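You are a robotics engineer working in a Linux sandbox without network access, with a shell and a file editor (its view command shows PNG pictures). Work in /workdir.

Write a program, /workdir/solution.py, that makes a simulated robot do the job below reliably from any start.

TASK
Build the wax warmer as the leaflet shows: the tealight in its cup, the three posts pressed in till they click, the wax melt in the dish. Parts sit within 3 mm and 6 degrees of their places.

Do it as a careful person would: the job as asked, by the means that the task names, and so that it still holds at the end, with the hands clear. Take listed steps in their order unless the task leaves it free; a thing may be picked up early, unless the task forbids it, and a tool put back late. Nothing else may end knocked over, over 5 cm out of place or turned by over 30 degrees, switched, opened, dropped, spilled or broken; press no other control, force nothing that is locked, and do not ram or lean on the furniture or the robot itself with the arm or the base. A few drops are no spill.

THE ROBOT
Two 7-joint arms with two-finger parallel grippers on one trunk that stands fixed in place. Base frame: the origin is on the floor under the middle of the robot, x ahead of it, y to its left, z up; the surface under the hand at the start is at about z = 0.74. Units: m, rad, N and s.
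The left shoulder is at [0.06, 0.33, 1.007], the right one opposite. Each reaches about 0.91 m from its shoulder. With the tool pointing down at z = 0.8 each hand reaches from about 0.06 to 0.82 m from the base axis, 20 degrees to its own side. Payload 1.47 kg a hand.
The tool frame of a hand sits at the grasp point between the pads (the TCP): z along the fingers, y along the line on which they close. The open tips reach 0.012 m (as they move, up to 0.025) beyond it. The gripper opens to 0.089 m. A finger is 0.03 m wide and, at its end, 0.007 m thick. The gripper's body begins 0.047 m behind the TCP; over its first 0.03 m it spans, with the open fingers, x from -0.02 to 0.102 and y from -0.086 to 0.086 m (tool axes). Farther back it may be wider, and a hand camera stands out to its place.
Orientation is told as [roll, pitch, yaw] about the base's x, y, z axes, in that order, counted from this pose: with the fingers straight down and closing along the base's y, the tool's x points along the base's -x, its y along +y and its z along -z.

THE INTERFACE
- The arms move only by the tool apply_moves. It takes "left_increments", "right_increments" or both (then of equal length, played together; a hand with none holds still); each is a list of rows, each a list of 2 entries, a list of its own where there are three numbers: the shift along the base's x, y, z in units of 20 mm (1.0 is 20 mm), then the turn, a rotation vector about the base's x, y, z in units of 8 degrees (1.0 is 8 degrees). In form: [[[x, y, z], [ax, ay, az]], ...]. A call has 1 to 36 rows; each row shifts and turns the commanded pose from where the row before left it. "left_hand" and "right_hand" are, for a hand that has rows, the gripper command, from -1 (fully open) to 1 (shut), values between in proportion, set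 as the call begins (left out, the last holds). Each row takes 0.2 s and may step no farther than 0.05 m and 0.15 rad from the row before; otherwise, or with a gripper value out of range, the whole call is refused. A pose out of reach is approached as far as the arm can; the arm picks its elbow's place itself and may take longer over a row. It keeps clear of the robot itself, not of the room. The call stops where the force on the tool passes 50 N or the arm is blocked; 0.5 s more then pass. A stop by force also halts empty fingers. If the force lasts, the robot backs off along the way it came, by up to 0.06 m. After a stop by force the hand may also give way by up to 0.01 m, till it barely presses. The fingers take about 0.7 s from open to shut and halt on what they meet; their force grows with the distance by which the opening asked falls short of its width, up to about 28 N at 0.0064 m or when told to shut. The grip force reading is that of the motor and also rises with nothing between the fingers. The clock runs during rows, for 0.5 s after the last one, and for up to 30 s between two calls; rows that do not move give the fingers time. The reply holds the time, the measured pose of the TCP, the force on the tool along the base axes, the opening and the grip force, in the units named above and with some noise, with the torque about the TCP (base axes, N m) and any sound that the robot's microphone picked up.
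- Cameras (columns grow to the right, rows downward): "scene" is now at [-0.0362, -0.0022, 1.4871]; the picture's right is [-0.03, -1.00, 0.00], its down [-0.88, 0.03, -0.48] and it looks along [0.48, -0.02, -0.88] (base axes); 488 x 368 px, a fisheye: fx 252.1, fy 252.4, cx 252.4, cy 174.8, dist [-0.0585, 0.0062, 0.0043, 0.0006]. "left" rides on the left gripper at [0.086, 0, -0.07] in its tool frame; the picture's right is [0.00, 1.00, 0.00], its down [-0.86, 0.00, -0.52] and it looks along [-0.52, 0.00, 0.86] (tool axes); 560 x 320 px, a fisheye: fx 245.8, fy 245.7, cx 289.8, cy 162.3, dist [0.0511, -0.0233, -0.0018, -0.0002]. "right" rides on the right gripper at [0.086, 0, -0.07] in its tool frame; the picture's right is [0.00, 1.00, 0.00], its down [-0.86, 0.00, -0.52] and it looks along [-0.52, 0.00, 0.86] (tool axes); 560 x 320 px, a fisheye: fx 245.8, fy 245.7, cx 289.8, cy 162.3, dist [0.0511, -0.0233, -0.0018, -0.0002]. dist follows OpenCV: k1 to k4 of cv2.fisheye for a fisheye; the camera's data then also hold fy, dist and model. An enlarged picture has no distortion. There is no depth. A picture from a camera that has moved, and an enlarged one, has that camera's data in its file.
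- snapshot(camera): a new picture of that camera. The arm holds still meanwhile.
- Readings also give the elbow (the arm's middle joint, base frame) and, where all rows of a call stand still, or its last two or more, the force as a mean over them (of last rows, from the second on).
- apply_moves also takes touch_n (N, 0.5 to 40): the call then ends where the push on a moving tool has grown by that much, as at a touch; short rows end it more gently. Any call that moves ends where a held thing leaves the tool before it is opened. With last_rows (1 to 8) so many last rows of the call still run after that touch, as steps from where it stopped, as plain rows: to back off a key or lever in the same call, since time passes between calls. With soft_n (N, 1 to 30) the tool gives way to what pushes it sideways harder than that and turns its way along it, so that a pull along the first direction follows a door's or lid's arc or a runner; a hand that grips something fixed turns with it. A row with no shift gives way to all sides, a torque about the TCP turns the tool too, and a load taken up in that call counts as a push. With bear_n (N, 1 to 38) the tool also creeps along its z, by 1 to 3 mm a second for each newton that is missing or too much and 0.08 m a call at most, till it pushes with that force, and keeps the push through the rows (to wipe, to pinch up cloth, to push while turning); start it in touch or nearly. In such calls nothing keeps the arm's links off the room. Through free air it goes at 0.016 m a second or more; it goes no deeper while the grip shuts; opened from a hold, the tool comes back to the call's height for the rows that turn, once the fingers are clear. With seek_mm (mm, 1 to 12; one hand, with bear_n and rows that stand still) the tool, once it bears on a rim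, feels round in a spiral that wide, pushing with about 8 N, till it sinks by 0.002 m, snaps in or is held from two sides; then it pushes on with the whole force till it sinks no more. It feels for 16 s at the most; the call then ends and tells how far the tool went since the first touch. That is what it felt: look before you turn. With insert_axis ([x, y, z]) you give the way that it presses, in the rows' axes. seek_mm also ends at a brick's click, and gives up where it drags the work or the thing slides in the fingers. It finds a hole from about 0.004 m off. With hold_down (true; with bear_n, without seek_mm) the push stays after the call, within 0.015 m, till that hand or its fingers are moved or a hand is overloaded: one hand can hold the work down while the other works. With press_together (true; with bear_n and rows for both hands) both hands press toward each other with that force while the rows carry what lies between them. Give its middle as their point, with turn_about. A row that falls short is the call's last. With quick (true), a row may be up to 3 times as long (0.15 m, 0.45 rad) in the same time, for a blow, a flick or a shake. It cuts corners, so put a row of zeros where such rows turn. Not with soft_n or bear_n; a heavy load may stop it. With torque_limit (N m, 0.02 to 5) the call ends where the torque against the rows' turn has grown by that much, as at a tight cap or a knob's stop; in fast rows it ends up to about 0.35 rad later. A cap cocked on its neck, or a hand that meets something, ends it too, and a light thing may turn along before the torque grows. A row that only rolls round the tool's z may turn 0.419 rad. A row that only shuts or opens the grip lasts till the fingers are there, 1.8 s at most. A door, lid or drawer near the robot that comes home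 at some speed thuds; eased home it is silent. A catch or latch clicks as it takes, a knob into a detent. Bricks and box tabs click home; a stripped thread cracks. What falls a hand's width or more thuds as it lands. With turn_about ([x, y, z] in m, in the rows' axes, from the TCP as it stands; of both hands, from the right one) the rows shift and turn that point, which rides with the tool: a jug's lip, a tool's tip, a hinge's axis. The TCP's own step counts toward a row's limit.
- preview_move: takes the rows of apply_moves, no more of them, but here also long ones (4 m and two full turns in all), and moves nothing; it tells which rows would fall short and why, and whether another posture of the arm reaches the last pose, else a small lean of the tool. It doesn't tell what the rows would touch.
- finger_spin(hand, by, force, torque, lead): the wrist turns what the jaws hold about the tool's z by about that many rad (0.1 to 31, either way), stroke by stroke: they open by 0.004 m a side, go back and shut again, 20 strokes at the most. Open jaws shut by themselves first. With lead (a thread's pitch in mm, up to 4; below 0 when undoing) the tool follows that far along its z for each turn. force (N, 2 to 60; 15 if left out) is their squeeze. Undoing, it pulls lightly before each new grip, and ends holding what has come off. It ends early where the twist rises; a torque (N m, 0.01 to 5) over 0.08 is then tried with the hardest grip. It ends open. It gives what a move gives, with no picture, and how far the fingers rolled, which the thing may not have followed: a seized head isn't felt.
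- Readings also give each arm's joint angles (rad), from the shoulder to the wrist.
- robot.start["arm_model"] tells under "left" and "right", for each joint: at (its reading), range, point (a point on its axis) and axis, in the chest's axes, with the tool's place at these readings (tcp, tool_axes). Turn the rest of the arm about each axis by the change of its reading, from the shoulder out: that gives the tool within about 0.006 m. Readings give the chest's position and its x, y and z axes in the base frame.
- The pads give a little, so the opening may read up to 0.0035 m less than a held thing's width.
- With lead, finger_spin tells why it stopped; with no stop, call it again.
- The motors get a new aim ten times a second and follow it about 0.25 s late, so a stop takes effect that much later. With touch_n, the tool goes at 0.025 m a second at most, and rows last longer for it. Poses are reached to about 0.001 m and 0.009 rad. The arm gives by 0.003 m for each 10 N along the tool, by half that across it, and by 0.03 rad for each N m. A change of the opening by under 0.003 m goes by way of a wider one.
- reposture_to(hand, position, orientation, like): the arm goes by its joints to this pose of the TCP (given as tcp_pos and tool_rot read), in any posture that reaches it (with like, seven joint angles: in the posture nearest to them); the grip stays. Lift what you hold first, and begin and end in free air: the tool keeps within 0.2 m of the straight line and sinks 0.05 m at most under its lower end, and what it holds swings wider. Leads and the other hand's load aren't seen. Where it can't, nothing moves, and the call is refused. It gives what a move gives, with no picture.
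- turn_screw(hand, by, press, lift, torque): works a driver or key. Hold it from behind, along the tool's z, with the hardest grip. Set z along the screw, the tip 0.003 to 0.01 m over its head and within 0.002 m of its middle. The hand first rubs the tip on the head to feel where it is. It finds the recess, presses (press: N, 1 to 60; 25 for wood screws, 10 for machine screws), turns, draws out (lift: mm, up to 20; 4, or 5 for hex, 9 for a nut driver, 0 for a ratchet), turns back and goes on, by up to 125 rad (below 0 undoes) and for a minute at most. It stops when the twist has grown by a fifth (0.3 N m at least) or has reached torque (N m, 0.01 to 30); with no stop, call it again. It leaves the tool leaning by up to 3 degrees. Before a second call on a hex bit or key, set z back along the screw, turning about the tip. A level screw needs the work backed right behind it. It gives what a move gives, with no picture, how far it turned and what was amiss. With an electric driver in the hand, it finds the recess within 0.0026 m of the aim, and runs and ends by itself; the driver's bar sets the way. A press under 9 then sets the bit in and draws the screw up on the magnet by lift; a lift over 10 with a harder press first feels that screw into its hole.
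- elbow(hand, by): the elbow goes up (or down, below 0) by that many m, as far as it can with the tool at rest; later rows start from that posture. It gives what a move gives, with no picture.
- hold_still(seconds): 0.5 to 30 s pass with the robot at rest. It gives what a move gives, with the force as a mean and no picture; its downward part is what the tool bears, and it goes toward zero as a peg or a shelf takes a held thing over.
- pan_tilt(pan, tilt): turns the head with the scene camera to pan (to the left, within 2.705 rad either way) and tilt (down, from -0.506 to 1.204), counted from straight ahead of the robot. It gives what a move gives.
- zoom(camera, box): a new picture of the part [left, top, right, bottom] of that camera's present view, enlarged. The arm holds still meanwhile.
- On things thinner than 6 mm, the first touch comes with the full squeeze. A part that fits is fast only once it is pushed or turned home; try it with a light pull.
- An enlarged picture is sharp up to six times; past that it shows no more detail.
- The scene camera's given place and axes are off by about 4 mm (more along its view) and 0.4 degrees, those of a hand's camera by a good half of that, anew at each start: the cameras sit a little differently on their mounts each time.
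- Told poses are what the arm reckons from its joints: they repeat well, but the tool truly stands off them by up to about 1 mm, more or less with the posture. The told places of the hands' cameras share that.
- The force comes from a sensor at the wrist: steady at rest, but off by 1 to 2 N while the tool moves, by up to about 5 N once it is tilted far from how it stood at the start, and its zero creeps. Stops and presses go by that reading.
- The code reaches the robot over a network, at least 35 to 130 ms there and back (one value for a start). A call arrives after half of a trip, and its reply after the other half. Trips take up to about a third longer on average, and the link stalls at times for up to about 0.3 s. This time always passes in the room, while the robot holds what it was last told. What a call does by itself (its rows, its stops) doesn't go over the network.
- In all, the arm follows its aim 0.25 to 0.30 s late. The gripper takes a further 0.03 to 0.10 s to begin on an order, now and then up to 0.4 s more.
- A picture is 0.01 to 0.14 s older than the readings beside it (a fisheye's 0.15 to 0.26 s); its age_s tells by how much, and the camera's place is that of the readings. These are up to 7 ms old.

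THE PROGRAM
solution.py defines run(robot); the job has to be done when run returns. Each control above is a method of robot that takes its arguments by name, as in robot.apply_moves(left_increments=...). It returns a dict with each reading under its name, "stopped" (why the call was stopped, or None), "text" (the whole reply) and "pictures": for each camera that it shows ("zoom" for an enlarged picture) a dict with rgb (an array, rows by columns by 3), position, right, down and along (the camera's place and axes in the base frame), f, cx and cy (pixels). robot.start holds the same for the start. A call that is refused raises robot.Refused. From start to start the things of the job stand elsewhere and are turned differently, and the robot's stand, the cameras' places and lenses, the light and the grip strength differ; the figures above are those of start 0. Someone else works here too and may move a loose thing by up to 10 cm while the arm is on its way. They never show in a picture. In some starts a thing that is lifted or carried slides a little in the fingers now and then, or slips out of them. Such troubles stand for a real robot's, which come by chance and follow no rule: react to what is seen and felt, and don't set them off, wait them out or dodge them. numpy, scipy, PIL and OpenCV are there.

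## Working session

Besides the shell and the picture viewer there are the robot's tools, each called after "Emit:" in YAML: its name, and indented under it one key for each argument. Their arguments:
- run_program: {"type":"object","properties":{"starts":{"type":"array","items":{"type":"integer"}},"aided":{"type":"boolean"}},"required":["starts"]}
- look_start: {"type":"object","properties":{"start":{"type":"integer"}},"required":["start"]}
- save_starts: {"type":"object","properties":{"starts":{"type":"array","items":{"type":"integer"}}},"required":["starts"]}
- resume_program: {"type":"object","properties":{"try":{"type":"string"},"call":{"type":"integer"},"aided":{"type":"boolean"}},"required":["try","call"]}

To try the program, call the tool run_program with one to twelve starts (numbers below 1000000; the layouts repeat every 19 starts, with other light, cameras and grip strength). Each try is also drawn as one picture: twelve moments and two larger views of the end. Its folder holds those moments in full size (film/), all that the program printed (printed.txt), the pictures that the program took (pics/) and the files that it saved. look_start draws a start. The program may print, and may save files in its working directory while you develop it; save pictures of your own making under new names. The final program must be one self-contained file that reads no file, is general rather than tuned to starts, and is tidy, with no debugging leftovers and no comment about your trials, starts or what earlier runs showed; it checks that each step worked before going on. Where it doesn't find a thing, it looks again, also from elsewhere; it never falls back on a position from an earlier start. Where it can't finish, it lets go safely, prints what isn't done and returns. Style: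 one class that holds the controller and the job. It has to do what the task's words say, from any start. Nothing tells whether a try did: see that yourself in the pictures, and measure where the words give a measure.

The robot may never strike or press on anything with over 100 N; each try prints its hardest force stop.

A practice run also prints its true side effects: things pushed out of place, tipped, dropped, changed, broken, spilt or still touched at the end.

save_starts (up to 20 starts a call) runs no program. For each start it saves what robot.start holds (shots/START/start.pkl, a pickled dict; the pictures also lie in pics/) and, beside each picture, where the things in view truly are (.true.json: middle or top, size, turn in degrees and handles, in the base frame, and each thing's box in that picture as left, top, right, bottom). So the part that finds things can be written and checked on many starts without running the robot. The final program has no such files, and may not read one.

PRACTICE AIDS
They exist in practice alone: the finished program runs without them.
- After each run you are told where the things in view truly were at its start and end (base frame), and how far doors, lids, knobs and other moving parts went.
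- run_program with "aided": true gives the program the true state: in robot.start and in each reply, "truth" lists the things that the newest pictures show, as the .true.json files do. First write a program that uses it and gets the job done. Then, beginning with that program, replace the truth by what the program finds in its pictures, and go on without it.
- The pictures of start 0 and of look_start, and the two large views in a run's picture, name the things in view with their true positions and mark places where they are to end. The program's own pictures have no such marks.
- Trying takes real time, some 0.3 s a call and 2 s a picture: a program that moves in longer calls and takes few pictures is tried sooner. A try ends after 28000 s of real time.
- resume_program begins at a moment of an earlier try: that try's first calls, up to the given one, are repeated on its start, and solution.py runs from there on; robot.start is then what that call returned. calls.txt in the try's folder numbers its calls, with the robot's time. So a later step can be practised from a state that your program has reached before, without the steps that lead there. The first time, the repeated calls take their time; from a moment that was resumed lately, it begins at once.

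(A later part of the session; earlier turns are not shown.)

```bash
cd /workdir && cat src/e_find.py src/f_arm.py
```

```text
# ---------------------------------------------------------------------------- finding things

CELL = 0.002
CHART_LEVEL = TABLE_Z + BOARD_THICKNESS / 2
CHART_CORNER = np.array([0.2, -0.9])
CHART_CELLS = CHART_CORNER + CELL * np.moveaxis(np.mgrid[:440, :900], 0, -1)

# The ways a part may rest: its tilts, by how much a guess may be turned (degrees), and a handicap.
ROUND_STANCES = [([0, 12, 24], 8, 0), ([38, 52, 90], 8, 0.08), ([150, 166, 180], 8, 0.08)]
STANCES = {"base": [([0], (0.3, 0.3, 5), 0)],
           "ring": [([0, 13], 8, 0), ([23, 32, 42], 8, 0.04)],
           "post": [([0, 5], 1.5, 0), ([90], (1, 1, 7), 0.06), ([30, 45, 58, 70, 80, 102], 7, 0.1)]}

# Where the wick and the melt's dome show, up to which slant, and their least span of log(brightness).
TOP_FACES = {"tealight": Record(radius=4.5, height=18, slant=78, contrast=0.2),
             "melt": Record(radius=11, height=13, slant=55, contrast=0.075)}


def likeness(tint, kind):
    """From 0 to 1: how well tints suit a part. Glazed parts may also mirror the lamp."""
    middle, tolerance = np.float32(KINDS[kind].colour)
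    alike = 1 / (1 + np.sum(((tint - middle) / tolerance) ** 6, axis=-1))
    return np.maximum(alike, 0.5 * (tint[..., 2] > 5.5)) if kind in ("cup", "dish") else alike


@cache
def extent(kind):
    """The radius and the height of a part."""
    reaches = [solid.profile.max(axis=0) + (np.hypot(*solid.at[:2]), solid.at[2]) for solid in SHAPES[kind]]
    return np.max(reaches, axis=0)


def middle_of(kind):
    return UP * extent(kind)[1] / 2


def size_of(kind):
    """The radius of the ball round a part's middle that holds it."""
    return np.hypot(*extent(kind) / (1, 2))


@cache
def turns_of(step):
    return np.array([yawed(turn) for turn in range(0, 360, step)])


@cache
def skin(kind):
    """Points spread over a part's surface."""
    points = []
    for solid in SHAPES[kind]:
        for low, high in zip(solid.profile, np.roll(solid.profile, -1, axis=0)):
            for radius, height in np.linspace(low, high, int(np.linalg.norm(high - low) / 0.008 + 0.8), endpoint=False):
                turns = np.linspace(0, 2 * np.pi, int(radius / 0.0012), endpoint=False)
                points += [solid.at + (radius * np.cos(turn), radius * np.sin(turn), height) for turn in turns]
    return np.array(points)


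def attitudes(kind, tilts):
    """Turned poses, close enough together that one of them is near any with such a tilt."""
    spins = range(0, {"base": 360, "ring": 120}.get(kind, 1), 10)
    for tilt in tilts:
        count = int(1 + np.sin(np.radians(tilt)) * size_of(kind) / 0.0013)
        for azimuth, spin in product(np.linspace(0, 360, count, endpoint=False), spins):
            yield yawed(azimuth) @ pose(turn=(0, -np.radians(tilt), 0)) @ yawed(spin) @ pose(-middle_of(kind))


def lowest_point(kind, frame):
    return transform(frame, skin(kind))[:, 2].min()


def resting_guesses(kind, tilts, eye, point, level):
    """Poses of a part that rests on a level with its middle on the ray to a point."""
    for attitude in attitudes(kind, tilts):
        height = level - lowest_point(kind, attitude)
        yield shifted(attitude, eye + (point - eye) * (height - eye[2]) / (point[2] - eye[2]))


def evidence_maps(view, kind, scale):
    """A shrunk picture's edges by their direction in eight maps, and a ninth of the part's colour."""
    small = cv2.resize(view.rgb, None, fx=scale, fy=scale, interpolation=cv2.INTER_AREA)
    down, across = np.gradient(small, axis=(0, 1))
    colour = cv2.blur(small, (5, 5))
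    edges = [edge_strength(0.6 * (across * np.cos(turn) + down * np.sin(turn)), colour)
             for turn in np.arange(8) * np.pi / 8]
    maps = [cv2.GaussianBlur(cv2.dilate(np.maximum(edges[k] - edges[k - 4], 0), None), (0, 0), 0.8) for k in range(8)]
    return np.float32(maps + [likeness(tints(small), kind)])


def colour_share(kind, shape, frame, view):
    """How much of a part has its colour, leaving out what other solids of the shape cover."""
    points = transform(frame, skin(kind))
    pixels = project(view, points)
    covered = shape_screen(shape[len(SHAPES[kind]):], frame)(points, view.frame[:3, 3])
    shows = in_picture(view, pixels) & ~screened(view, points) & ~covered
    share = float(likeness(tints(sample(view.rgb, pixels[shows])), kind).mean()) if shows.any() else 0.0
    only_tin_shows = kind == "tealight" and transform(inverse(frame), view.frame[:3, 3])[2] < 0.05
    return 2 * share if only_tin_shows else share


def votes_for(kind, shape, guesses, view, reach):
    """For each guessed pose: how well it suits the view when slid by up to reach, and the slid pose."""
    size = pixel_size(view, guesses[0][:3, 3])
    scale = min(1.0, size / (0.8 * MM))
    span = int(reach / size * scale)
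    maps = np.pad(evidence_maps(view, kind, scale), ((0, 0), (span, span), (span, span)))
    windows = np.lib.stride_tricks.sliding_window_view(maps, (2 * span + 1,) * 2, axis=(1, 2))
    for guess in guesses:
        _, pixels, normals = seen_edges(shape, guess, view)
        inner = project(view, transform(guess, skin(kind)[::3]))
        inner = inner[in_picture(view, inner)]
        if len(pixels) < 15 or not len(inner):
            yield 0.0, guess
            continue
        layers = np.round(np.arctan2(normals[:, 1], normals[:, 0]) * 8 / np.pi).astype(int) % 8
        pixels, inner = (((spots + 0.5) * scale).astype(int) for spots in (pixels, inner))
        votes = (windows[layers, pixels[:, 1], pixels[:, 0]].mean(axis=0)
                 + 0.5 * windows[8, inner[:, 1], inner[:, 0]].mean(axis=0))
        row, column = np.unravel_index(votes.argmax(), votes.shape)
        slide = view.frame[:3, :2] @ (column - span, row - span) * size / scale
        ray = unit(guess[:3, 3] + slide - view.frame[:3, 3])
        yield votes.max(), shifted(guess, slide - ray * slide[2] / min(ray[2], -0.3))


def search(kind, guesses, view, reach, leeway, shape=None):
    """Slides the guessed poses over the view and refines the best. Gives a pose and its score."""
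    guesses, shape = list(guesses), shape or SHAPES[kind]
    widths = np.geomspace(max(2.5, 2 * MM / pixel_size(view, guesses[0][:3, 3])), 1, 5)
    fits = []
    for _, guess in sorted(votes_for(kind, shape, guesses, view, reach), key=lambda entry: -entry[0])[:4]:
        frame, score = refine(shape, guess, view, leeway, widths=widths)
        fits.append((frame, score * min(1.0, 0.3 + 1.4 * colour_share(kind, shape, frame, view))))
    return max(fits, key=lambda entry: entry[1])


def evidence(shape, frame, view, score):
    """How much of a view a pose explains: more edges found count for more."""
    return len(seen_edges(shape, frame, view)[0]) * max(score - 0.25, 0.01 * score)


def locate(kind, shape, view, point, reach, level=CHART_LEVEL):
    """A part's pose and score near a point. It counts as fallen only on clearly more evidence."""
    options = [(shape, *stance) for stance in STANCES.get(kind, ROUND_STANCES)]
    if kind == "post" and level == CHART_LEVEL:
        options.insert(0, (shape + SHAPES["holder"], *STANCES[kind][0]))
    fits = []
    for shape, tilts, turn, handicap in options:
        guesses = resting_guesses(kind, tilts, view.frame[:3, 3], point, level)
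        frame, score = search(kind, guesses, view, reach, freedom((6, 6, 3), turn), shape)
        fits.append((evidence(shape, frame, view, score - handicap), frame, score - handicap))
        if fits[0][2] > 0.6:
            break
    return max(fits, key=lambda entry: entry[0])[1:]


def triangulate(kind, frame, first, second):
    """Settles from a second view what the first leaves open: distance, lean, and which end is which."""
    middle = transform(frame, middle_of(kind))
    ray = unit(middle - first.frame[:3, 3])
    across = unit(np.cross(ray, frame[:3, 2]))
    leeway = freedom((1, 1, 5), (5, 2, 2), np.stack([across, np.cross(ray, across), ray], axis=1))
    fits = []
    for flip in (0, np.pi):
        guesses = [twisted(frame, np.append(ray * depth, across * (flip + swing)), middle)
                   for depth, swing in product(np.arange(-24, 25, 4) * MM, np.radians(np.arange(-24, 25, 6)))]
        fit, score = search(kind, guesses, second, 0.004, leeway)
        refit, rescore = search(kind, [fit], first, 0.004, freedom(2, 2))
        total = evidence(SHAPES[kind], fit, second, score) + evidence(SHAPES[kind], refit, first, rescore)
        fits.append((total * (1 - 0.01 * flip) * (0.8 if fit[2, 2] < -0.3 else 1), fit, score))
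    return max(fits, key=lambda entry: entry[0])[1:]


def with_true_top(kind, frame, view):
    """Settles which end of the tealight or the melt faces the view: the underside is plain."""
    if kind not in TOP_FACES:
        return frame
    face = TOP_FACES[kind]
    spoke = np.linspace((0, 0, face.height), (face.radius, 0, face.height), 16) * MM
    turned_over = pose(spoke[0], (np.pi, 0, 0))
    for facing in (frame, frame @ turned_over):
        if angle(facing[:3, 2], unit(view.frame[:3, 3] - transform(facing, spoke[0]))) < face.slant:
            pixels = project(view, np.array([transform(facing @ turn, spoke) for turn in turns_of(10)]))
            smooth = cv2.GaussianBlur(view.rgb, (0, 0), 0.5 * MM / pixel_size(view, frame[:3, 3]))
            return facing if np.ptp(tints(sample(smooth, pixels))[..., 2]) > face.contrast else facing @ turned_over
    return frame


def rested(kind, frame, view, levels, tolerance):
    """The pose slid along the line of sight onto the nearest of the levels, if one is near."""
    tilt = angle(frame[:3, 2], UP)
    if abs(tilt - 90) < 3:
        frame = pointed(frame @ pose(middle_of(kind)), unit(frame[:3, 2] * (1, 1, 0))) @ pose(-middle_of(kind))
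    levels = [TABLE_Z] if 12 < tilt < 27 else levels
    rise = min((level - lowest_point(kind, frame) for level in levels), key=abs)
    ray = transform(frame, middle_of(kind)) - view.frame[:3, 3]
    return shifted(frame, ray * rise / ray[2]) if abs(rise) < tolerance else frame


LAST = []  # DEBUG
def held_pose(kind, expected, own, side):
    """A held part's pose from two views. It may have sunk, risen, swung or spun between the pads."""
    shape, axes, pivot = SHAPES[kind], own.tool[:3, :3], transform(own.tool, UP * 0.015)
    if kind == "ring":
        spun, _ = search(kind, [expected @ yawed(spin) for spin in range(-24, 25, 3)], own, 0.006, freedom(3, 3))
        expected = pose(expected[:3, 3], pointed(spun, expected[:3, 2])[:3, :3])
    downward = unit(axes[:, 1] * axes[2, 1] - UP)
    deepest = 0.006 + 1.2 * SLIDE * extent(kind)[1]
    slides = list(product(np.r_[0:deepest:0.002, -0.002:-deepest / 2:-0.002], (0, -0.003, 0.003), range(-20, 21, 4)))
    guesses = [twisted(expected, np.append(sunk * downward + aside * np.cross(downward, axes[:, 1]),
                                           np.radians(swing) * axes[:, 1]), pivot) for sunk, aside, swing in slides]
    doubts = np.array([0.03 * bool(sunk) + 0.06 * bool(aside) + 0.05 * bool(swing) + 0.004 * abs(swing)
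                       for sunk, aside, swing in slides])
    votes = np.sum([[vote for vote, _ in votes_for(kind, shape, guesses, view, reach)]
                    for view, reach in ((own, 0), (side, 0.001))], axis=0)
    fits, leeway = [], freedom((0.8, 0.5, 0.8), (0.6, 1, 0.6), axes)
    for k in {slides.index((0, 0, 0)), *np.argsort(doubts / 2 - votes)[:12]}:
        frame, score = refine(shape, guesses[k], own, leeway, pivot=pivot)
        fits.append((score + refine(shape, frame, side, leeway, widths=(3, 1.5, 1))[1] - doubts[k], frame))
        fits[-1] += (f"{score:.2f} {fits[-1][0]:.2f} {slides[k][0] / MM:.0f},{slides[k][1] / MM:.0f},{slides[k][2]}",)  # DEBUG
    LAST[:] = [max(fits, key=lambda entry: entry[0])[2]]  # DEBUG
    return max(fits, key=lambda entry: entry[0])[1]


def most_central(views, point):
    """The enlarged view that has the point nearest to its middle."""
    return min((view for view in views if view.dist is None),
               key=lambda view: np.linalg.norm(project(view, point) - len(view.rgb) / 2))


def chart(views):
    """The tints that the views show, laid out on the table; later views cover earlier ones."""
    points = np.dstack([CHART_CELLS, np.full(CHART_CELLS.shape[:2], CHART_LEVEL)])
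    result = np.zeros(points.shape, np.float32)
    for view in views:
        pixels = project(view, points)
        shows = in_picture(view, pixels)
        result[shows] = tints(sample(view.rgb, pixels)[shows])
    return result


def disc(diameter):
    return cv2.getStructuringElement(cv2.MORPH_ELLIPSE, (int(diameter / CELL) | 1,) * 2)


def patches(mask, width):
    """The regions of a chart's mask that are at least so wide, with their gaps and holes closed."""
    filled = np.uint8(ndimage.binary_fill_holes(cv2.morphologyEx(np.uint8(mask), cv2.MORPH_CLOSE, disc(0.006))))
    return cv2.morphologyEx(filled, cv2.MORPH_OPEN, disc(width))


def covered_by(parts, eye):
    """The chart's cells that these parts hide from the eye."""
    mask = np.zeros(CHART_CELLS.shape[:2], np.uint8)
    for part in parts:
        if part.frame is not None:
            rays = transform(part.frame, skin(part.kind)) - eye
            cells = ((eye + rays * (CHART_LEVEL - eye[2]) / rays[:, 2:])[:, :2] - CHART_CORNER) / CELL
            cv2.fillConvexPoly(mask, cv2.convexHull(np.int32(cells[:, ::-1] + 0.5)), 1)
    return mask > 0


def relief(tint, covered):
    """How high the fixtures on the table may stand: cork boards, cloth, and white card or basket."""
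    smooth = cv2.GaussianBlur(tint, (0, 0), 1.5)
    redder = (smooth - np.median(smooth[60:300, 250:650], axis=(0, 1))) @ (1, 0.5, -0.1)
    boards = patches((redder > 0.085) & (redder < 0.25), 0.08)
    for contour in cv2.findContours(boards, cv2.RETR_EXTERNAL, cv2.CHAIN_APPROX_SIMPLE)[0]:
        cv2.fillConvexPoly(boards, np.int32(np.round(cv2.boxPoints(cv2.minAreaRect(contour)))), 1)
    heights = BOARD_THICKNESS * cv2.erode(boards, None)
    white = (tint[..., 1] < 0.22) & (np.abs(tint[..., 0] - 0.04) < 0.12) & (tint[..., 2] > 4.3)
    for mask, tallest in ((tint[..., 0] < -0.15, 0.045), (white & ~covered, 0.27)):
        region = ndimage.binary_dilation(patches(mask, 0.16), iterations=28, mask=patches(mask, 0.065))
        inside = CELL * ndimage.distance_transform_edt(region)
        heights = np.maximum(heights, np.minimum(0.02 + 2.2 * inside, tallest) * region)
    return TABLE_Z + heights


def likely_spots(tint, kind, allowed, count):
    """The chart's places where a patch of the part's colour and size stands out the most."""
    size = max(SHAPES[kind][0].profile[:, 0].max(), 0.012) / CELL
    alike = likeness(tint, kind)
    standing_out = cv2.GaussianBlur(alike, (0, 0), 0.6 * size) - 0.7 * cv2.GaussianBlur(alike, (0, 0), 1.5 * size)
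    peaks = (standing_out == ndimage.maximum_filter(standing_out, int(0.05 / CELL))) & (standing_out > 0.03) & allowed
    return CHART_CELLS[peaks][np.argsort(-standing_out[peaks])[:count]]


# ---------------------------------------------------------------------------- the arm

def make_arm(model, chest):
    axes = np.array(model["axis"]) @ chest[:3, :3].T
    return Record(axes=unit(axes), points=transform(chest, model["point"]), at=np.array(model["at"]),
                  limits=np.array(model["range"]),
                  tool=chest @ pose(model["tcp"], Rotation.from_matrix(np.transpose(model["tool_axes"])).as_matrix()))


def arm_state(arm, joints):
    """The tool's pose and the Jacobian at these joint angles."""
    turns = Rotation.from_rotvec(arm.axes * (joints - arm.at)[:, None]).as_matrix()
    frame, axes, points = np.eye(4), [], []
    for turn, axis, point in zip(turns, arm.axes, arm.points):
        axes.append(frame[:3, :3] @ axis)
        points.append(transform(frame, point))
        frame = frame @ pose(point - turn @ point, turn)
    tool = frame @ arm.tool
    return tool, np.hstack([np.cross(axes, tool[:3, 3] - points), axes]).T


def joints_for(arm, joints, goal):
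    """The joint angles nearest to the given ones that reach a nearby pose, or None."""
    for _ in range(8):
        tool, jacobian = arm_state(arm, joints)
        miss = np.concatenate(difference(tool, goal))
        if np.linalg.norm(miss) < 1e-3:
            return joints
        joints = joints + jacobian.T @ np.linalg.solve(jacobian @ jacobian.T + 1e-4 * np.eye(6), miss)
    return None


def steps_along(path, shift, turn=0.14):
    """The poses that lead along a path in steps of at most this shift and turn."""
    for start, end in zip(path, path[1:]):
        length, swing = np.linalg.norm(difference(start, end), axis=1)
        count = int(np.ceil(max(length / shift, swing / turn) - 1e-6))
        yield from (between(start, end, (k + 1) / count) for k in range(count))


def joints_after(arm, joints, path):
    """The joint angles at a path's end, or None if it leads near a limit or a straight joint."""
    for goal in steps_along(path, 0.06, 0.25):
        joints = joints_for(arm, joints, goal)
        if joints is None or joints[3] < 0.5 or joints[5] < 0.2:
            return None
        if np.any(joints < arm.limits[:, 0] + 0.1) or np.any(joints > arm.limits[:, 1] - 0.1):
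            return None
    return joints


def strain(arm, tools):
    """How awkward tool poses are for an arm: stretched, cramped, leaning, twisted or across the body."""
    fingers, reach = tools[..., :3, 2], tools[..., :3, 3] - arm.points[0]
    wrist = reach - 0.247 * fingers
    stretch, across = np.linalg.norm(wrist, axis=-1), np.abs(wrist[..., 1])
    lean = np.degrees(np.arccos(np.clip(-fingers[..., 2], -1, 1)))
    twist = np.degrees(np.arccos(np.clip(np.sum(unit(np.cross(reach, UP)) * tools[..., :3, 1], axis=-1), -1, 1)))
    cost = (np.maximum(np.abs(stretch - 0.5) - 0.14, 0) / 0.04) ** 2 + (lean / 25) ** 2 + (twist / 70) ** 2
    return np.where((stretch < 0.725) & (across < 0.55) & (lean < 65), cost + (across / 0.45) ** 2, np.inf)


# ---------------------------------------------------------------------------- the gripper

WIDEST = 0.0888
CAMERA_MOUNT = pose((0.0855, 0, -0.0701), Rotation.from_euler("xyz", (-31.14, 0, 90), degrees=True).as_matrix())
FINGER_EDGES = np.array([[(14.3, 45.8, 10.4), (14.7, 50.4, 10.7)], [(11, 45.27, 11.8), (-11, 45.27, 11.8)],
                         [(-14.9, 44.64, 7), (-14.9, 44.63, -20)], [(15.9, 51.25, 7), (15.9, 51.26, -3)]]) * MM


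def open_finger_outline():
    ends = np.concatenate([FINGER_EDGES, FINGER_EDGES * (1, -1, 1)])
    return (np.linspace(ends[:, 0], ends[:, 1], 14, axis=1).reshape(-1, 3),
            np.repeat(unit(ends[:, 1] - ends[:, 0]), 14, axis=0))


def tip_reach(opening):
    """How far the fingertips reach beyond the TCP."""
    return np.sqrt(0.055 ** 2 - (opening / 2 - 0.0089) ** 2) - 0.03


def finger_boxes(opening):
    """Corners of the pads, their backs and the knuckles in the tool frame."""
    inner, tip = opening / 2 / MM, tip_reach(opening) / MM
    boxes = np.array([[(-15.5, inner, tip - 41), (15.5, inner + 7, tip)],
                      [(-8.5, inner + 7, tip - 45), (8.5, inner + 14, tip - 8)],
                      [(-14, inner, tip - 70), (14, inner + 20, tip - 35)]]) * MM
    return [np.sort(box * (1, side, 1), axis=0) for box in boxes for side in (1, -1)]


def box_skin(low, high, spacing):
    grid = np.stack(np.meshgrid(*[np.linspace(a, b, int((b - a) / spacing) + 2) for a, b in zip(low, high)]), axis=-1)
    return grid[np.any(np.isclose(grid, low) | np.isclose(grid, high), axis=-1)]


@cache
def pad_points(opening):
    return np.concatenate([box_skin(*box, 0.004) for box in finger_boxes(opening)[:2]])


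def body_boxes(opening):
    """Corners of the linkage, the body, its plug and the camera in the tool frame."""
    linkage = 58 + 0.35 * opening / MM
    return list(np.array([[(-20, -linkage, -80), (20, linkage, -42)], [(-37, -52, -250), (37, 52, -47)],
                          [(-62, -20, -125), (-32, 20, -80)], [(37, -20, -100), (107, 20, -57)]]) * MM)


@cache
def gripper_points(opening):
    """Points on the fingers and, with a margin, on the rest of the gripper."""
    return np.concatenate([pad_points(opening)] + [box_skin(*box, 0.007) for box in finger_boxes(opening)[2:]]
                          + [box_skin(low - 0.005, high + 0.005, 0.011) for low, high in body_boxes(opening)])


def gripper_screen(tool, opening):
    boxes = finger_boxes(opening) + body_boxes(opening)[:2]

    def hides(points, eye):
        points, eye = transform(inverse(tool), points), transform(inverse(tool), eye)
        spans = [span_in_box(*box, points, unit(eye - points)) for box in boxes]
        return np.any([leave > enter for enter, leave in spans], axis=0)
    return hides


def shape_screen(shape, frame):
    return lambda points, eye: behind_shape(shape, transform(inverse(frame), points), transform(inverse(frame), eye))


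def upright_grasps(kind, tips):
    """Tool poses in a part's frame that come from its top side, and what speaks against each."""
    width = KINDS[kind].width * MM
    slants = [(0, 7), (0, -7)] + [(pitch, 0) for pitch in (0, 15, 30, 40, 50, -15, -30, -40, -50)]
    for (rank, tip), (pitch, offset) in product(enumerate(tips), slants):
        tool = hand_pose((0, 0, 0), 0, pitch)
        corner = np.clip(-pitch * (0.3 if kind == "post" else 0.6), -11, 11) * MM
        contact = transform(tool, (corner - offset * MM, 0, tip_reach(width) - 0.004))
        lowest = transform(tool, pad_points(width))[:, 2].min()
        yield shifted(tool, (-contact[0], 0, tip * MM - lowest)), 2.0 * rank + 0.3 * bool(offset)


def fallen_grasps(kind):
    """Grasps for a round part that lies on its top or on its side."""
    for grasp, cost in upright_grasps(kind, (5, 9, 14)):
        yield pose(2 * middle_of(kind), (np.pi, 0, 0)) @ grasp, cost + 4.0
    for pitch in (70, 90, 110, -70, -90):
        yield hand_pose(middle_of(kind), 0, pitch) @ pose(UP * (0.006 - tip_reach(KINDS[kind].width * MM))), 4.0


def lying_post_grasps():
    """Grasps whose fingertips reach no farther than the far side of the post."""
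    for (rank, height), pitch in product(enumerate((62, 44, 24, 8)), (60, 75, 90, 105, 120, -35, -45, -60, -90)):
        tool, side = hand_pose((0, 0, 0), 0, pitch), np.sign(pitch)
        pads = transform(tool, pad_points(0.01)) * (side, 1, 1)
        axis = pads[:, 0].max() - 4.2 * MM
        yield shifted(tool, (-side * axis, 0, height * MM - pads[pads[:, 0] > axis, 2].mean())), 5.0 + 2.0 * rank


@cache
def grasps(kind):
    """All grasps round a part that touch it with the pads alone, and their costs."""
    width = KINDS[kind].width * MM
    sideways = [*upright_grasps(kind, KINDS[kind].tips),
                *(lying_post_grasps() if kind == "post" else fallen_grasps(kind))]
    points = np.concatenate([gripper_points(width + play) for play in (0.003, 0.01)])
    valid = [(turn @ grasp, cost) for (grasp, cost), turn in product(sideways, turns_of(15))
             if distance_to(SHAPES[kind], transform(turn @ grasp, points)).min() > 0.7 * MM]
    return tuple(np.array(column) for column in zip(*valid))


def fingertip_places(kind, frame, slide):
    """Where a fingertip may go to slide a part: on its top or, for a lying post, rather behind it."""
    if kind != "post" or abs(frame[2, 2]) > 0.6:
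        top = transform(frame, [*skin(kind), 2 * middle_of(kind)])[:, 2].max()
        return [np.append(transform(frame, middle_of(kind))[:2], top)]
    axis = transform(frame, np.outer((40, 60, 20, 70, 8), UP) * MM)
    along = unit(slide) @ frame[:3, 2]
    backs = axis - 0.005 * unit(slide) if abs(along) < 0.5 else [transform(frame, 2 * middle_of(kind) * (along < 0))]
    return [back - gap * unit(slide) for back, gap in product(backs, (0.01, 0.018))] + list(axis + 0.005 * UP)


def look_poses(arm, target, distance):
    """Tool poses, the easiest first, whose camera sees the target at a slant and clear of the fingers."""
    reach = target - arm.points[0]
    tools = []
    for turn, (lean, slant) in product(range(-120, 121, 30), ((0, -28), (45, 26), (55, 42))):
        heading = np.degrees(np.arctan2(reach[1], reach[0])) + turn
        tool = hand_pose(target - distance * hand_pose(target, heading, slant)[:3, 2], heading, lean)
        tools.append(tool @ pose(-CAMERA_MOUNT[:3, 3]))
    return sorted(tools, key=lambda tool: float(strain(arm, tool)))
```

```bash
cd /workdir && sed -n 1,400p src/g_job.py
```

```text
# ---------------------------------------------------------------------------- the controller and the job

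HANDS = {"left": 1, "right": -1}
ORDER = ("cup", "tealight", "post", "post", "post", "ring", "dish", "melt")
SEATS = {"cup": [(0, 0, 26)], "tealight": [(0, 0, 29.4)], "post": triple(44, 26.3), "ring": [(0, 0, 104.3)],
         "dish": [(0, 0, 107.3)], "melt": [(0, 0, 118.3)]}
LIKELY, FOUND, CERTAIN, PLAIN = 0.25, 0.33, 0.42, 0.5  # scores of a fit
APPROACH = 0.025
CRUISING_Z = TABLE_Z + 0.047
HANDY_SPOT = np.array([0.52, 0.0, TABLE_Z])  # where both hands reach with ease
TRIES = 12


class Setback(Exception):
    """A step didn't work out; the message says how."""


FAILURES = (Setback, ValueError, cv2.error)


def make_part(kind):
    """What is known of a part, also where it was sought in vain, which grips failed and where it was stuck."""
    return Record(kind=kind, frame=None, seat=None, pressed=False, decoys=[], failed=[], stuck_at=[])


class WaxWarmerJob:
    def __init__(self, robot):
        self.robot = robot
        self.readings = dict(robot.start)
        chest = pose(robot.start["chest position"], np.transpose(robot.start["chest axes"]))
        self.arms = {hand: make_arm(robot.start["arm_model"][hand], chest) for hand in HANDS}
        self.aim = {hand: self.tool(hand) for hand in HANDS}
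        self.bias = {hand: np.zeros(3) for hand in HANDS}
        self.cameras = {name: make_camera(robot.start["pictures"][name]) for name in ("scene", *HANDS)}
        self.parked = set()
        self.sounds = ""
        self.relief = np.full(CHART_CELLS.shape[:2], TABLE_Z)
        self.base, *self.parts = (make_part(kind) for kind in ("base", *ORDER))
        self.base_is_lost = True
        self.holders = []

    # ------------------------------------------------------------------------ moving

    def call(self, control, **arguments):
        try:
            reply = getattr(self.robot, control)(**arguments)
        except self.robot.Refused as refusal:
            raise Setback(f"{control} was refused: {refusal}") from refusal
        self.readings.update(reply)
        self.sounds += str(reply.get("heard") or "")
        return reply

    def tool(self, hand):
        turn = Rotation.from_euler("xyz", self.readings[f"{hand}_tool_rot"]).as_matrix() @ np.diag([-1, 1, -1])
        return pose(self.readings[f"{hand}_tcp_pos"], turn)

    def opening(self, hand):
        return self.readings[f"{hand}_grip_width"]

    def heard_click(self):
        return "snap" in self.sounds or "click" in self.sounds

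    def can_follow(self, hand, path):
        joints = np.array(self.readings[f"{hand}_joint angles"])
        return joints_after(self.arms[hand], joints, [self.aim[hand], *path]) is not None

    def move(self, hand, path, step=0.04, opening=None, touch=None):
        """Leads the tool along a path. Tells whether it got there without touching anything."""
        goals = [shifted(goal, -self.bias[hand]) for goal in path]
        poses = [self.aim[hand], *steps_along([self.aim[hand], *goals], step)]
        poses += [poses[-1]] * (2 if path else 5)
        options = {} if touch is None else {"touch_n": touch}
        if opening is not None:
            options[f"{hand}_hand"] = float(np.clip(1 - 2 * opening / WIDEST, -1, 1))
        for first in range(0, len(poses) - 1, 36):
            leg = poses[first:first + 37]
            rows = [[(shift / 0.02).tolist(), (np.degrees(turn) / 8).tolist()]
                    for shift, turn in map(difference, leg, leg[1:])]
            stopped = self.call("apply_moves", **{f"{hand}_increments": rows}, **options)["stopped"]
            if stopped:
                self.aim[hand] = self.tool(hand)
                if touch is None or "left the tool" in stopped:
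                    raise Setback(stopped)
                return False
            self.aim[hand] = leg[-1]
        if touch is None:
            miss = np.linalg.norm(difference(self.aim[hand], self.tool(hand))[0])
            self.aim[hand] = between(self.aim[hand], self.tool(hand), 0.25 if miss < 0.002 else 1)
            if miss > 0.008 and path:
                raise Setback(f"the {hand} hand fell short")
        return True

    def follow(self, hand, arch, goal, step, opening=None):
        """Rises to an arch, goes along it and sinks to the goal, resting at the corners so as not to cut them."""
        if arch[0][2, 3] > self.aim[hand][2, 3] + 0.005:
            self.move(hand, arch[:1], step=0.015)
        self.move(hand, arch, step=step, opening=opening)
        if abs(arch[-1][2, 3] - goal[2, 3]) > 1e-4:
            self.move(hand, [goal], step=0.012)

    def travel(self, hand, goal, opening):
        body = gripper_points(max(opening, round(self.opening(hand), 2)))
        self.follow(hand, self.route(self.aim[hand], goal, body), goal, 0.04, opening)

    def park(self, hand):
        """Brings the arm to a known posture beside the work, out of the scene camera's way."""
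        if hand in self.parked:
            return
        goal = hand_pose((0.5, 0.42 * HANDS[hand], 1.08), 0, 35)
        self.bias[hand] = np.zeros(3)
        rise = 1.0 - self.aim[hand][2, 3]
        with suppress(Setback):
            if rise > 0:
                self.move(hand, [shifted(self.aim[hand], UP * min(rise, 0.14)), goal])
        orientation = Rotation.from_matrix(goal[:3, :3] @ np.diag([-1, 1, -1])).as_euler("xyz")
        try:
            self.call("reposture_to", hand=hand, position=goal[:3, 3].tolist(), orientation=orientation.tolist(),
                      like=[0, -0.4, 0, 2.3, 0, 0.9, 0])
        except Setback:
            self.move(hand, [goal])
        self.aim[hand] = self.tool(hand)
        self.parked.add(hand)

    def work_with(self, hand):
        for other in HANDS.keys() - {hand}:
            self.park(other)
        self.parked.discard(hand)

    # ------------------------------------------------------------------------ what stands where

    def shape_of(self, part):
        """The base's shape includes the parts that are seated on it."""
        seated = [other for other in self.parts if part is self.base and other.seat is not None]
        return sum((placed(SHAPES[other.kind], other.seat) for other in seated), SHAPES[part.kind])

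    def middle(self, part):
        return transform(part.frame, middle_of(part.kind))

    def note_pose(self, part, frame):
        """Takes a new pose for a part; what is seated goes along with the base."""
        part.frame = frame
        for other in self.parts:
            if other.seat is not None:
                other.frame = self.base.frame @ pose(other.seat)

    def way_to_base(self, part):
        if part.frame is None or self.base.frame is None:
            return np.inf
        return np.linalg.norm((self.middle(part) - self.middle(self.base))[:2])

    def is_at_base(self, part):
        return part is not self.base and self.way_to_base(part) < 0.085

    def obstacles(self, ignoring=None):
        loose = [part for part in (self.base, *self.parts) if part.frame is not None and part.seat is None]
        return ([(SHAPES["holder"], frame) for frame in self.holders]
                + [(self.shape_of(part), part.frame) for part in loose if part is not ignoring])

    def floor(self, points):
        cells = np.clip((points[..., :2] - CHART_CORNER) / CELL + 0.5, 0, np.array(self.relief.shape) - 1).astype(int)
        return self.relief[cells[..., 0], cells[..., 1]]

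    def is_clear(self, points, ignoring, margin, floor_margin):
        if np.any(points[:, 2] < np.maximum(self.floor(points) + floor_margin, TABLE_Z - MM)):
            return False
        for shape, frame in self.obstacles(ignoring):
            near = points[np.sum((points - frame[:3, 3]) ** 2, axis=1) < 0.16 ** 2]
            if len(near) and distance_to(shape, transform(inverse(frame), near)).min() < margin:
                return False
        return True

    def is_buried(self, points):
        """Whether any of the points lies well inside the table, the base or what is seated on it."""
        points = transform(inverse(self.base.frame), points) + 0.008 * UP
        return np.minimum(points[:, 2], distance_to(self.shape_of(self.base), points)).min() < -0.003

    def route(self, start, goal, body, ignoring=None):
        """A straight path for a body of points that arches over whatever stands in its way."""
        line = [start, *steps_along([start, goal], 0.025)]
        lifts = []
        for tool in line:
            points = transform(tool, body)
            heights = np.arange(max(0.0, CRUISING_Z - points[:, 2].min()), 0.25, 0.01)
            clear = (lift for lift in heights if self.is_clear(points + lift * UP, ignoring, 0.018, 0.012))
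            lifts.append(next(clear, 0.25))
        lifts = ndimage.maximum_filter1d(lifts, 3)
        lifts = np.minimum(np.maximum.accumulate(lifts), np.maximum.accumulate(lifts[::-1])[::-1])
        return [shifted(tool, lift * UP) for tool, lift in zip(line, lifts)]

    # ------------------------------------------------------------------------ looking

    def zoom(self, camera, frame, middle, radius):
        """An enlarged view of the ball round a point, from a camera that stands at that frame."""
        whole = make_view(self.robot.start["pictures"][camera], self.cameras[camera])
        whole.frame = frame
        size = np.array(whole.rgb.shape[1::-1])
        half = min(whole.focal[0] * np.arctan2(radius, np.linalg.norm(middle - frame[:3, 3])), size.min() / 2 - 1)
        centre = np.clip(project(whole, middle), half, size - half)
        reply = self.call("zoom", camera=camera, box=np.concatenate([centre - half, centre + half]).tolist())
        return make_view(reply["pictures"]["zoom"], self.cameras[camera])

    def hand_view(self, hand, middle, radius):
        """Also notes how far the tool, judged by its camera's place, stands off its reading."""
        mount = CAMERA_MOUNT @ self.cameras[hand].correction
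        view = self.zoom(hand, self.tool(hand) @ mount, middle, radius)
        view.tool = view.frame @ inverse(mount)
        view.screens = [gripper_screen(view.tool, self.opening(hand))]
        self.bias[hand] = difference(self.tool(hand), view.tool)[0]
        return view

    def seen_past(self, view, part):
        """The view with everything but the part marked as standing in the way."""
        screens = view.screens + [shape_screen(*thing) for thing in self.obstacles(part)[len(self.holders):]]
        return Record(**{**vars(view), "screens": screens})

    def without_twins(self, view, part, level=CHART_LEVEL):
        """The view with known things that look like the part painted out; the base is as white as the tealight."""
        kinds = (part.kind, "base") if part.kind == "tealight" and level == CHART_LEVEL else (part.kind,)
        mask = np.zeros(view.rgb.shape[:2], np.uint8)
        for twin in (self.base, *self.parts):
            if twin.kind in kinds and twin is not part and twin.frame is not None:
                hull = cv2.convexHull(np.int32(project(view, transform(twin.frame, skin(twin.kind))).clip(-9000, 9000)))
                cv2.fillConvexPoly(mask, hull, 1)
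                cv2.polylines(mask, [hull], True, 1, int(np.clip(0.006 / pixel_size(view, self.middle(twin)), 1, 60)))
        painted = cv2.inpaint(np.uint8(view.rgb.clip(0, 255)), mask, 3, cv2.INPAINT_TELEA)
        return Record(**{**vars(view), "rgb": np.where(mask[..., None], cv2.blur(painted, (7, 7)), view.rgb)})

    def calibrate_hand_camera(self, hand):
        """Finds how the camera truly sits from where it sees the open fingers."""
        self.move(hand, [], opening=WIDEST)
        for _ in range(3):
            reply = self.call("zoom", camera=hand, box=[150, 140, 430, 320])
            view = make_view(reply["pictures"]["zoom"], self.cameras[hand])
            tool = view.frame @ inverse(CAMERA_MOUNT)
            seen, score = refine(open_finger_outline(), tool, view, freedom(3, 0.25), pivot=view.frame[:3, 3],
                                 widths=(24, 16, 8, 4, 2, 1.5, 1, 1))
            self.note("calibrate", hand, score)  # DEBUG
            if score > 0.6:
                self.cameras[hand].correction = inverse(view.frame) @ tool @ inverse(seen) @ view.frame
                return

    def scene_views(self):
        for hand in HANDS:
            self.park(hand)
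        whole = make_view(self.call("snapshot", camera="scene")["pictures"]["scene"], self.cameras["scene"])
        middles = [np.array([0.56, side, TABLE_Z]) for side in (0.35, -0.35, 0.0)]
        return [whole] + [self.zoom("scene", whole.frame, middle, 0.29) for middle in middles]

    def spot(self, part, views, tint, others):
        """Looks for a part wherever the others aren't. Notes its rough pose and tells whether it shows."""
        others = [other for other in others if other is not part and other.frame is not None]
        allowed = (self.relief < TABLE_Z + 0.02) & (np.abs(CHART_CELLS - (0.6, 0)) < (0.36, 0.62)).all(axis=-1)
        allowed &= ~covered_by(others, views[0].frame[:3, 3])
        taken = [self.middle(other) for other in others] + part.decoys
        best_score = FOUND
        for spot in likely_spots(tint, part.kind, allowed, 8):
            point = np.append(spot, CHART_LEVEL)
            view = self.without_twins(most_central(views, point), part)
            frame, score = locate(part.kind, self.shape_of(part), view, point, 0.055 if part.kind == "post" else 0.025)
            middle = transform(frame, middle_of(part.kind))
            if score > best_score and not is_near(middle, taken, 0.025):
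                level = self.floor(middle + np.array(triple(10, 0)) * MM).max()
                self.note_pose(part, rested(part.kind, frame, view, [level], 0.02))
                best_score = score
            if best_score > PLAIN:
                break
        self.note("spot", part.kind, best_score, part=part)  # DEBUG
        return best_score > FOUND

    def still_there(self, part, views):
        if part.frame is None or is_near(self.middle(part), part.decoys, 0.01):
            return False
        view = self.seen_past(most_central(views, self.middle(part)), part)
        return search(part.kind, [part.frame], view, 0.008, freedom(2, 2), self.shape_of(part))[1] > FOUND

    def survey(self, wanted):
        """Checks from the head what has moved. Tells whether the wanted part is in view."""
        views = self.scene_views()
        tint = chart(views)
        self.relief = relief(tint, covered_by([self.base], views[0].frame[:3, 3]))
        lost = [part for part in (self.base, *self.parts) if part.seat is None and not self.still_there(part, views)]
        return all([self.spot(part, views, tint, [self.base, *self.parts]) or part is not wanted for part in lost])

    def go_look(self, part, target, distance, unlike=None):
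        """Brings a hand to where it has a free view of the target, if need be unlike an earlier view."""
        places = [target] if self.base.frame is None else [target, self.middle(self.base)]
        hands = sorted(HANDS, key=lambda hand: np.sum(np.linalg.norm(places - self.arms[hand].points[0], axis=1) ** 6))
        for hand, further in product(hands, (0, 0.06)):
            for tool in look_poses(self.arms[hand], target, distance + further):
                view = self.seen_past(Record(frame=tool @ CAMERA_MOUNT, screens=[]), part)
                if unlike and angle(unit(target - view.frame[:3, 3]), unit(target - unlike.frame[:3, 3])) < 35:
                    continue
                if (screened(view, target + np.array(triple(15, 10)) * MM).sum() <= (1 if further else 0)
                        and self.is_clear(transform(tool, gripper_points(WIDEST)), None, 0.02, 0.03)
                        and self.can_follow(hand, [tool])):
                    self.work_with(hand)
                    self.travel(hand, tool, WIDEST)
                    return hand
        raise Setback(f"no hand gets a view of the {part.kind}")

    def inspect(self, part, point, reach=0.03, level=CHART_LEVEL):
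        """Measures a part's pose near a point, from two sides unless it plainly stands. Gives the hand used."""
        def close_view(middle, margin):
            view = self.hand_view(hand, middle, size_of(part.kind) + margin)
            return self.without_twins(self.seen_past(view, part), part, level)

        hand = self.go_look(part, point, reach + (0.19 if part is self.base else 0.17))
        first = view = close_view(point, reach)
        frame, score = locate(part.kind, self.shape_of(part), view, point, reach, level)
        needed = FOUND
        self.note("inspect", hand, part.kind, score, part=Record(kind=part.kind, frame=frame), view=view)  # DEBUG
        if score > LIKELY and (level > CHART_LEVEL or angle(frame[:3, 2], UP) > (2.5 if part.kind == "post" else 27)):
            middle = transform(frame, middle_of(part.kind))
            hand = self.go_look(part, middle, 0.22, unlike=first)
            view, needed = close_view(middle, 0.03), LIKELY if score > PLAIN else CERTAIN
            frame, score = triangulate(part.kind, frame, first, view)
            frame = with_true_top(part.kind, frame, first)
            self.note("second", hand, part.kind, score, part=Record(kind=part.kind, frame=frame), view=view)  # DEBUG
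        if score < needed or (part is not self.base and self.is_buried(transform(frame, skin(part.kind)))):
            part.decoys = part.decoys[-1:] + [point]
            raise Setback(f"the {part.kind} isn't there")
        frame = with_true_top(part.kind, frame, view)
        self.note_pose(part, rested(part.kind, frame, view, [TABLE_Z, TABLE_Z + BOARD_THICKNESS], 0.0045))
        self.note("final", part=part)  # DEBUG
        return hand

    def leads(self, part):
        """Where to inspect for a part: where it was slid, on the base, where the head sees it, where a hand does."""
        last = np.array([0.6, 0, TABLE_Z]) if part.frame is None else np.append(self.middle(part)[:2], TABLE_Z)
        if is_near(last, part.stuck_at[-1:], 0.025):
            start, end = part.stuck_at[-2:][0], part.stuck_at[-1]
            yield (start + end) / 2, 0.02 + np.linalg.norm(end - start) / 2, CHART_LEVEL
        if self.is_at_base(part):
            for height in sorted({30, max(30, SEATS[part.kind][0][2])}, reverse=True):
                perch = transform(self.base.frame, UP * height * MM)
                yield perch + UP * 0.02, 0.06, perch[2]
        for _ in range(3):
            if not self.survey(part):
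                break
            yield self.middle(part), 0.03, CHART_LEVEL
        part.decoys = []
        grid = [np.array([ahead, side, TABLE_Z]) for ahead, side in product((0.7, 0.45), (0, -0.22, 0.22, -0.44, 0.44))]
        for place in sorted([last, *grid], key=lambda place: np.linalg.norm(place - last)):
            with suppress(Setback):
                view = self.hand_view(self.go_look(part, place, 0.3), place, 0.2)
                if self.spot(part, [view], chart([view]), [other for other in self.parts if other.kind == part.kind]):
                    self.forget_mistaken(part)
                    yield self.middle(part), 0.04, CHART_LEVEL

    def forget_mistaken(self, part):
        """Forgets the places of other parts that this one was taken for from afar."""
        for other in self.parts:
            if other.kind != part.kind and other.seat is None and other.frame is not None:
                if np.linalg.norm(self.middle(other) - self.middle(part)) < size_of(other.kind) + 0.008 < 0.05:
                    other.frame = None

    def find(self, part):
        """Looks for a part till a hand has seen it from close by. Gives that hand."""
        for lead in self.leads(part):
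            with suppress(Setback):
                return self.inspect(part, *lead)
        raise Setback(f"the {part.kind} is nowhere to be seen")

    def base_in(self, view):
        """The base's pose as a view shows it, near where it is known to be, and its score."""
        return search("base", [pointed(self.base.frame, UP)], self.seen_past(view, self.base), 0.012,
                      freedom((3, 3, 1), (0.05, 0.05, 3)), self.shape_of(self.base))

    def measure_base(self, hand):
        """Renews the base's pose from where the hand is now."""
        top = max([26 * MM] + [part.seat[2] for part in self.parts if part.seat is not None])
        view = self.hand_view(hand, transform(self.base.frame, UP * (top + 26 * MM) / 2), 0.085)
        frame, score = self.base_in(view)
        self.note("base", score, part=Record(kind="base", frame=frame), view=view, shape=self.shape_of(self.base))  # DEBUG
        self.base_is_lost = score < FOUND
        if self.base_is_lost:
            raise Setback("the base isn't where it was")
        self.note_pose(self.base, frame)

    def side_view(self, hand, part, middle):
        """What the idle hand sees of a held part, brought into line with the base if that shows."""
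        idle, = HANDS.keys() - {hand}
        camera = self.aim[idle] @ CAMERA_MOUNT
        self.parked.discard(idle)
        with suppress(Setback):
            self.move(idle, [pointed(camera, unit(middle - camera[:3, 3])) @ inverse(CAMERA_MOUNT)])
        view = self.hand_view(idle, middle - 0.025 * UP, 0.09)
        view.screens.append(gripper_screen(shifted(self.tool(hand), self.bias[hand]), self.opening(hand)))
        frame, score = self.base_in(view)
        self.note("sidebase", score, np.round(difference(frame, self.base.frame)[0] / MM, 1))  # DEBUG
        if score > FOUND:
            view.frame = shifted(view.frame, difference(frame, self.base.frame)[0])
        return self.seen_past(view, part)

    def measure_grasp(self, hand, part, grasp):
        """Where the tool is in the held part's frame, as the part may have slid in the fingers."""
        middle = transform(self.tool(hand) @ inverse(grasp), middle_of(part.kind))
        own = self.hand_view(hand, middle, size_of(part.kind) + 0.02)
```

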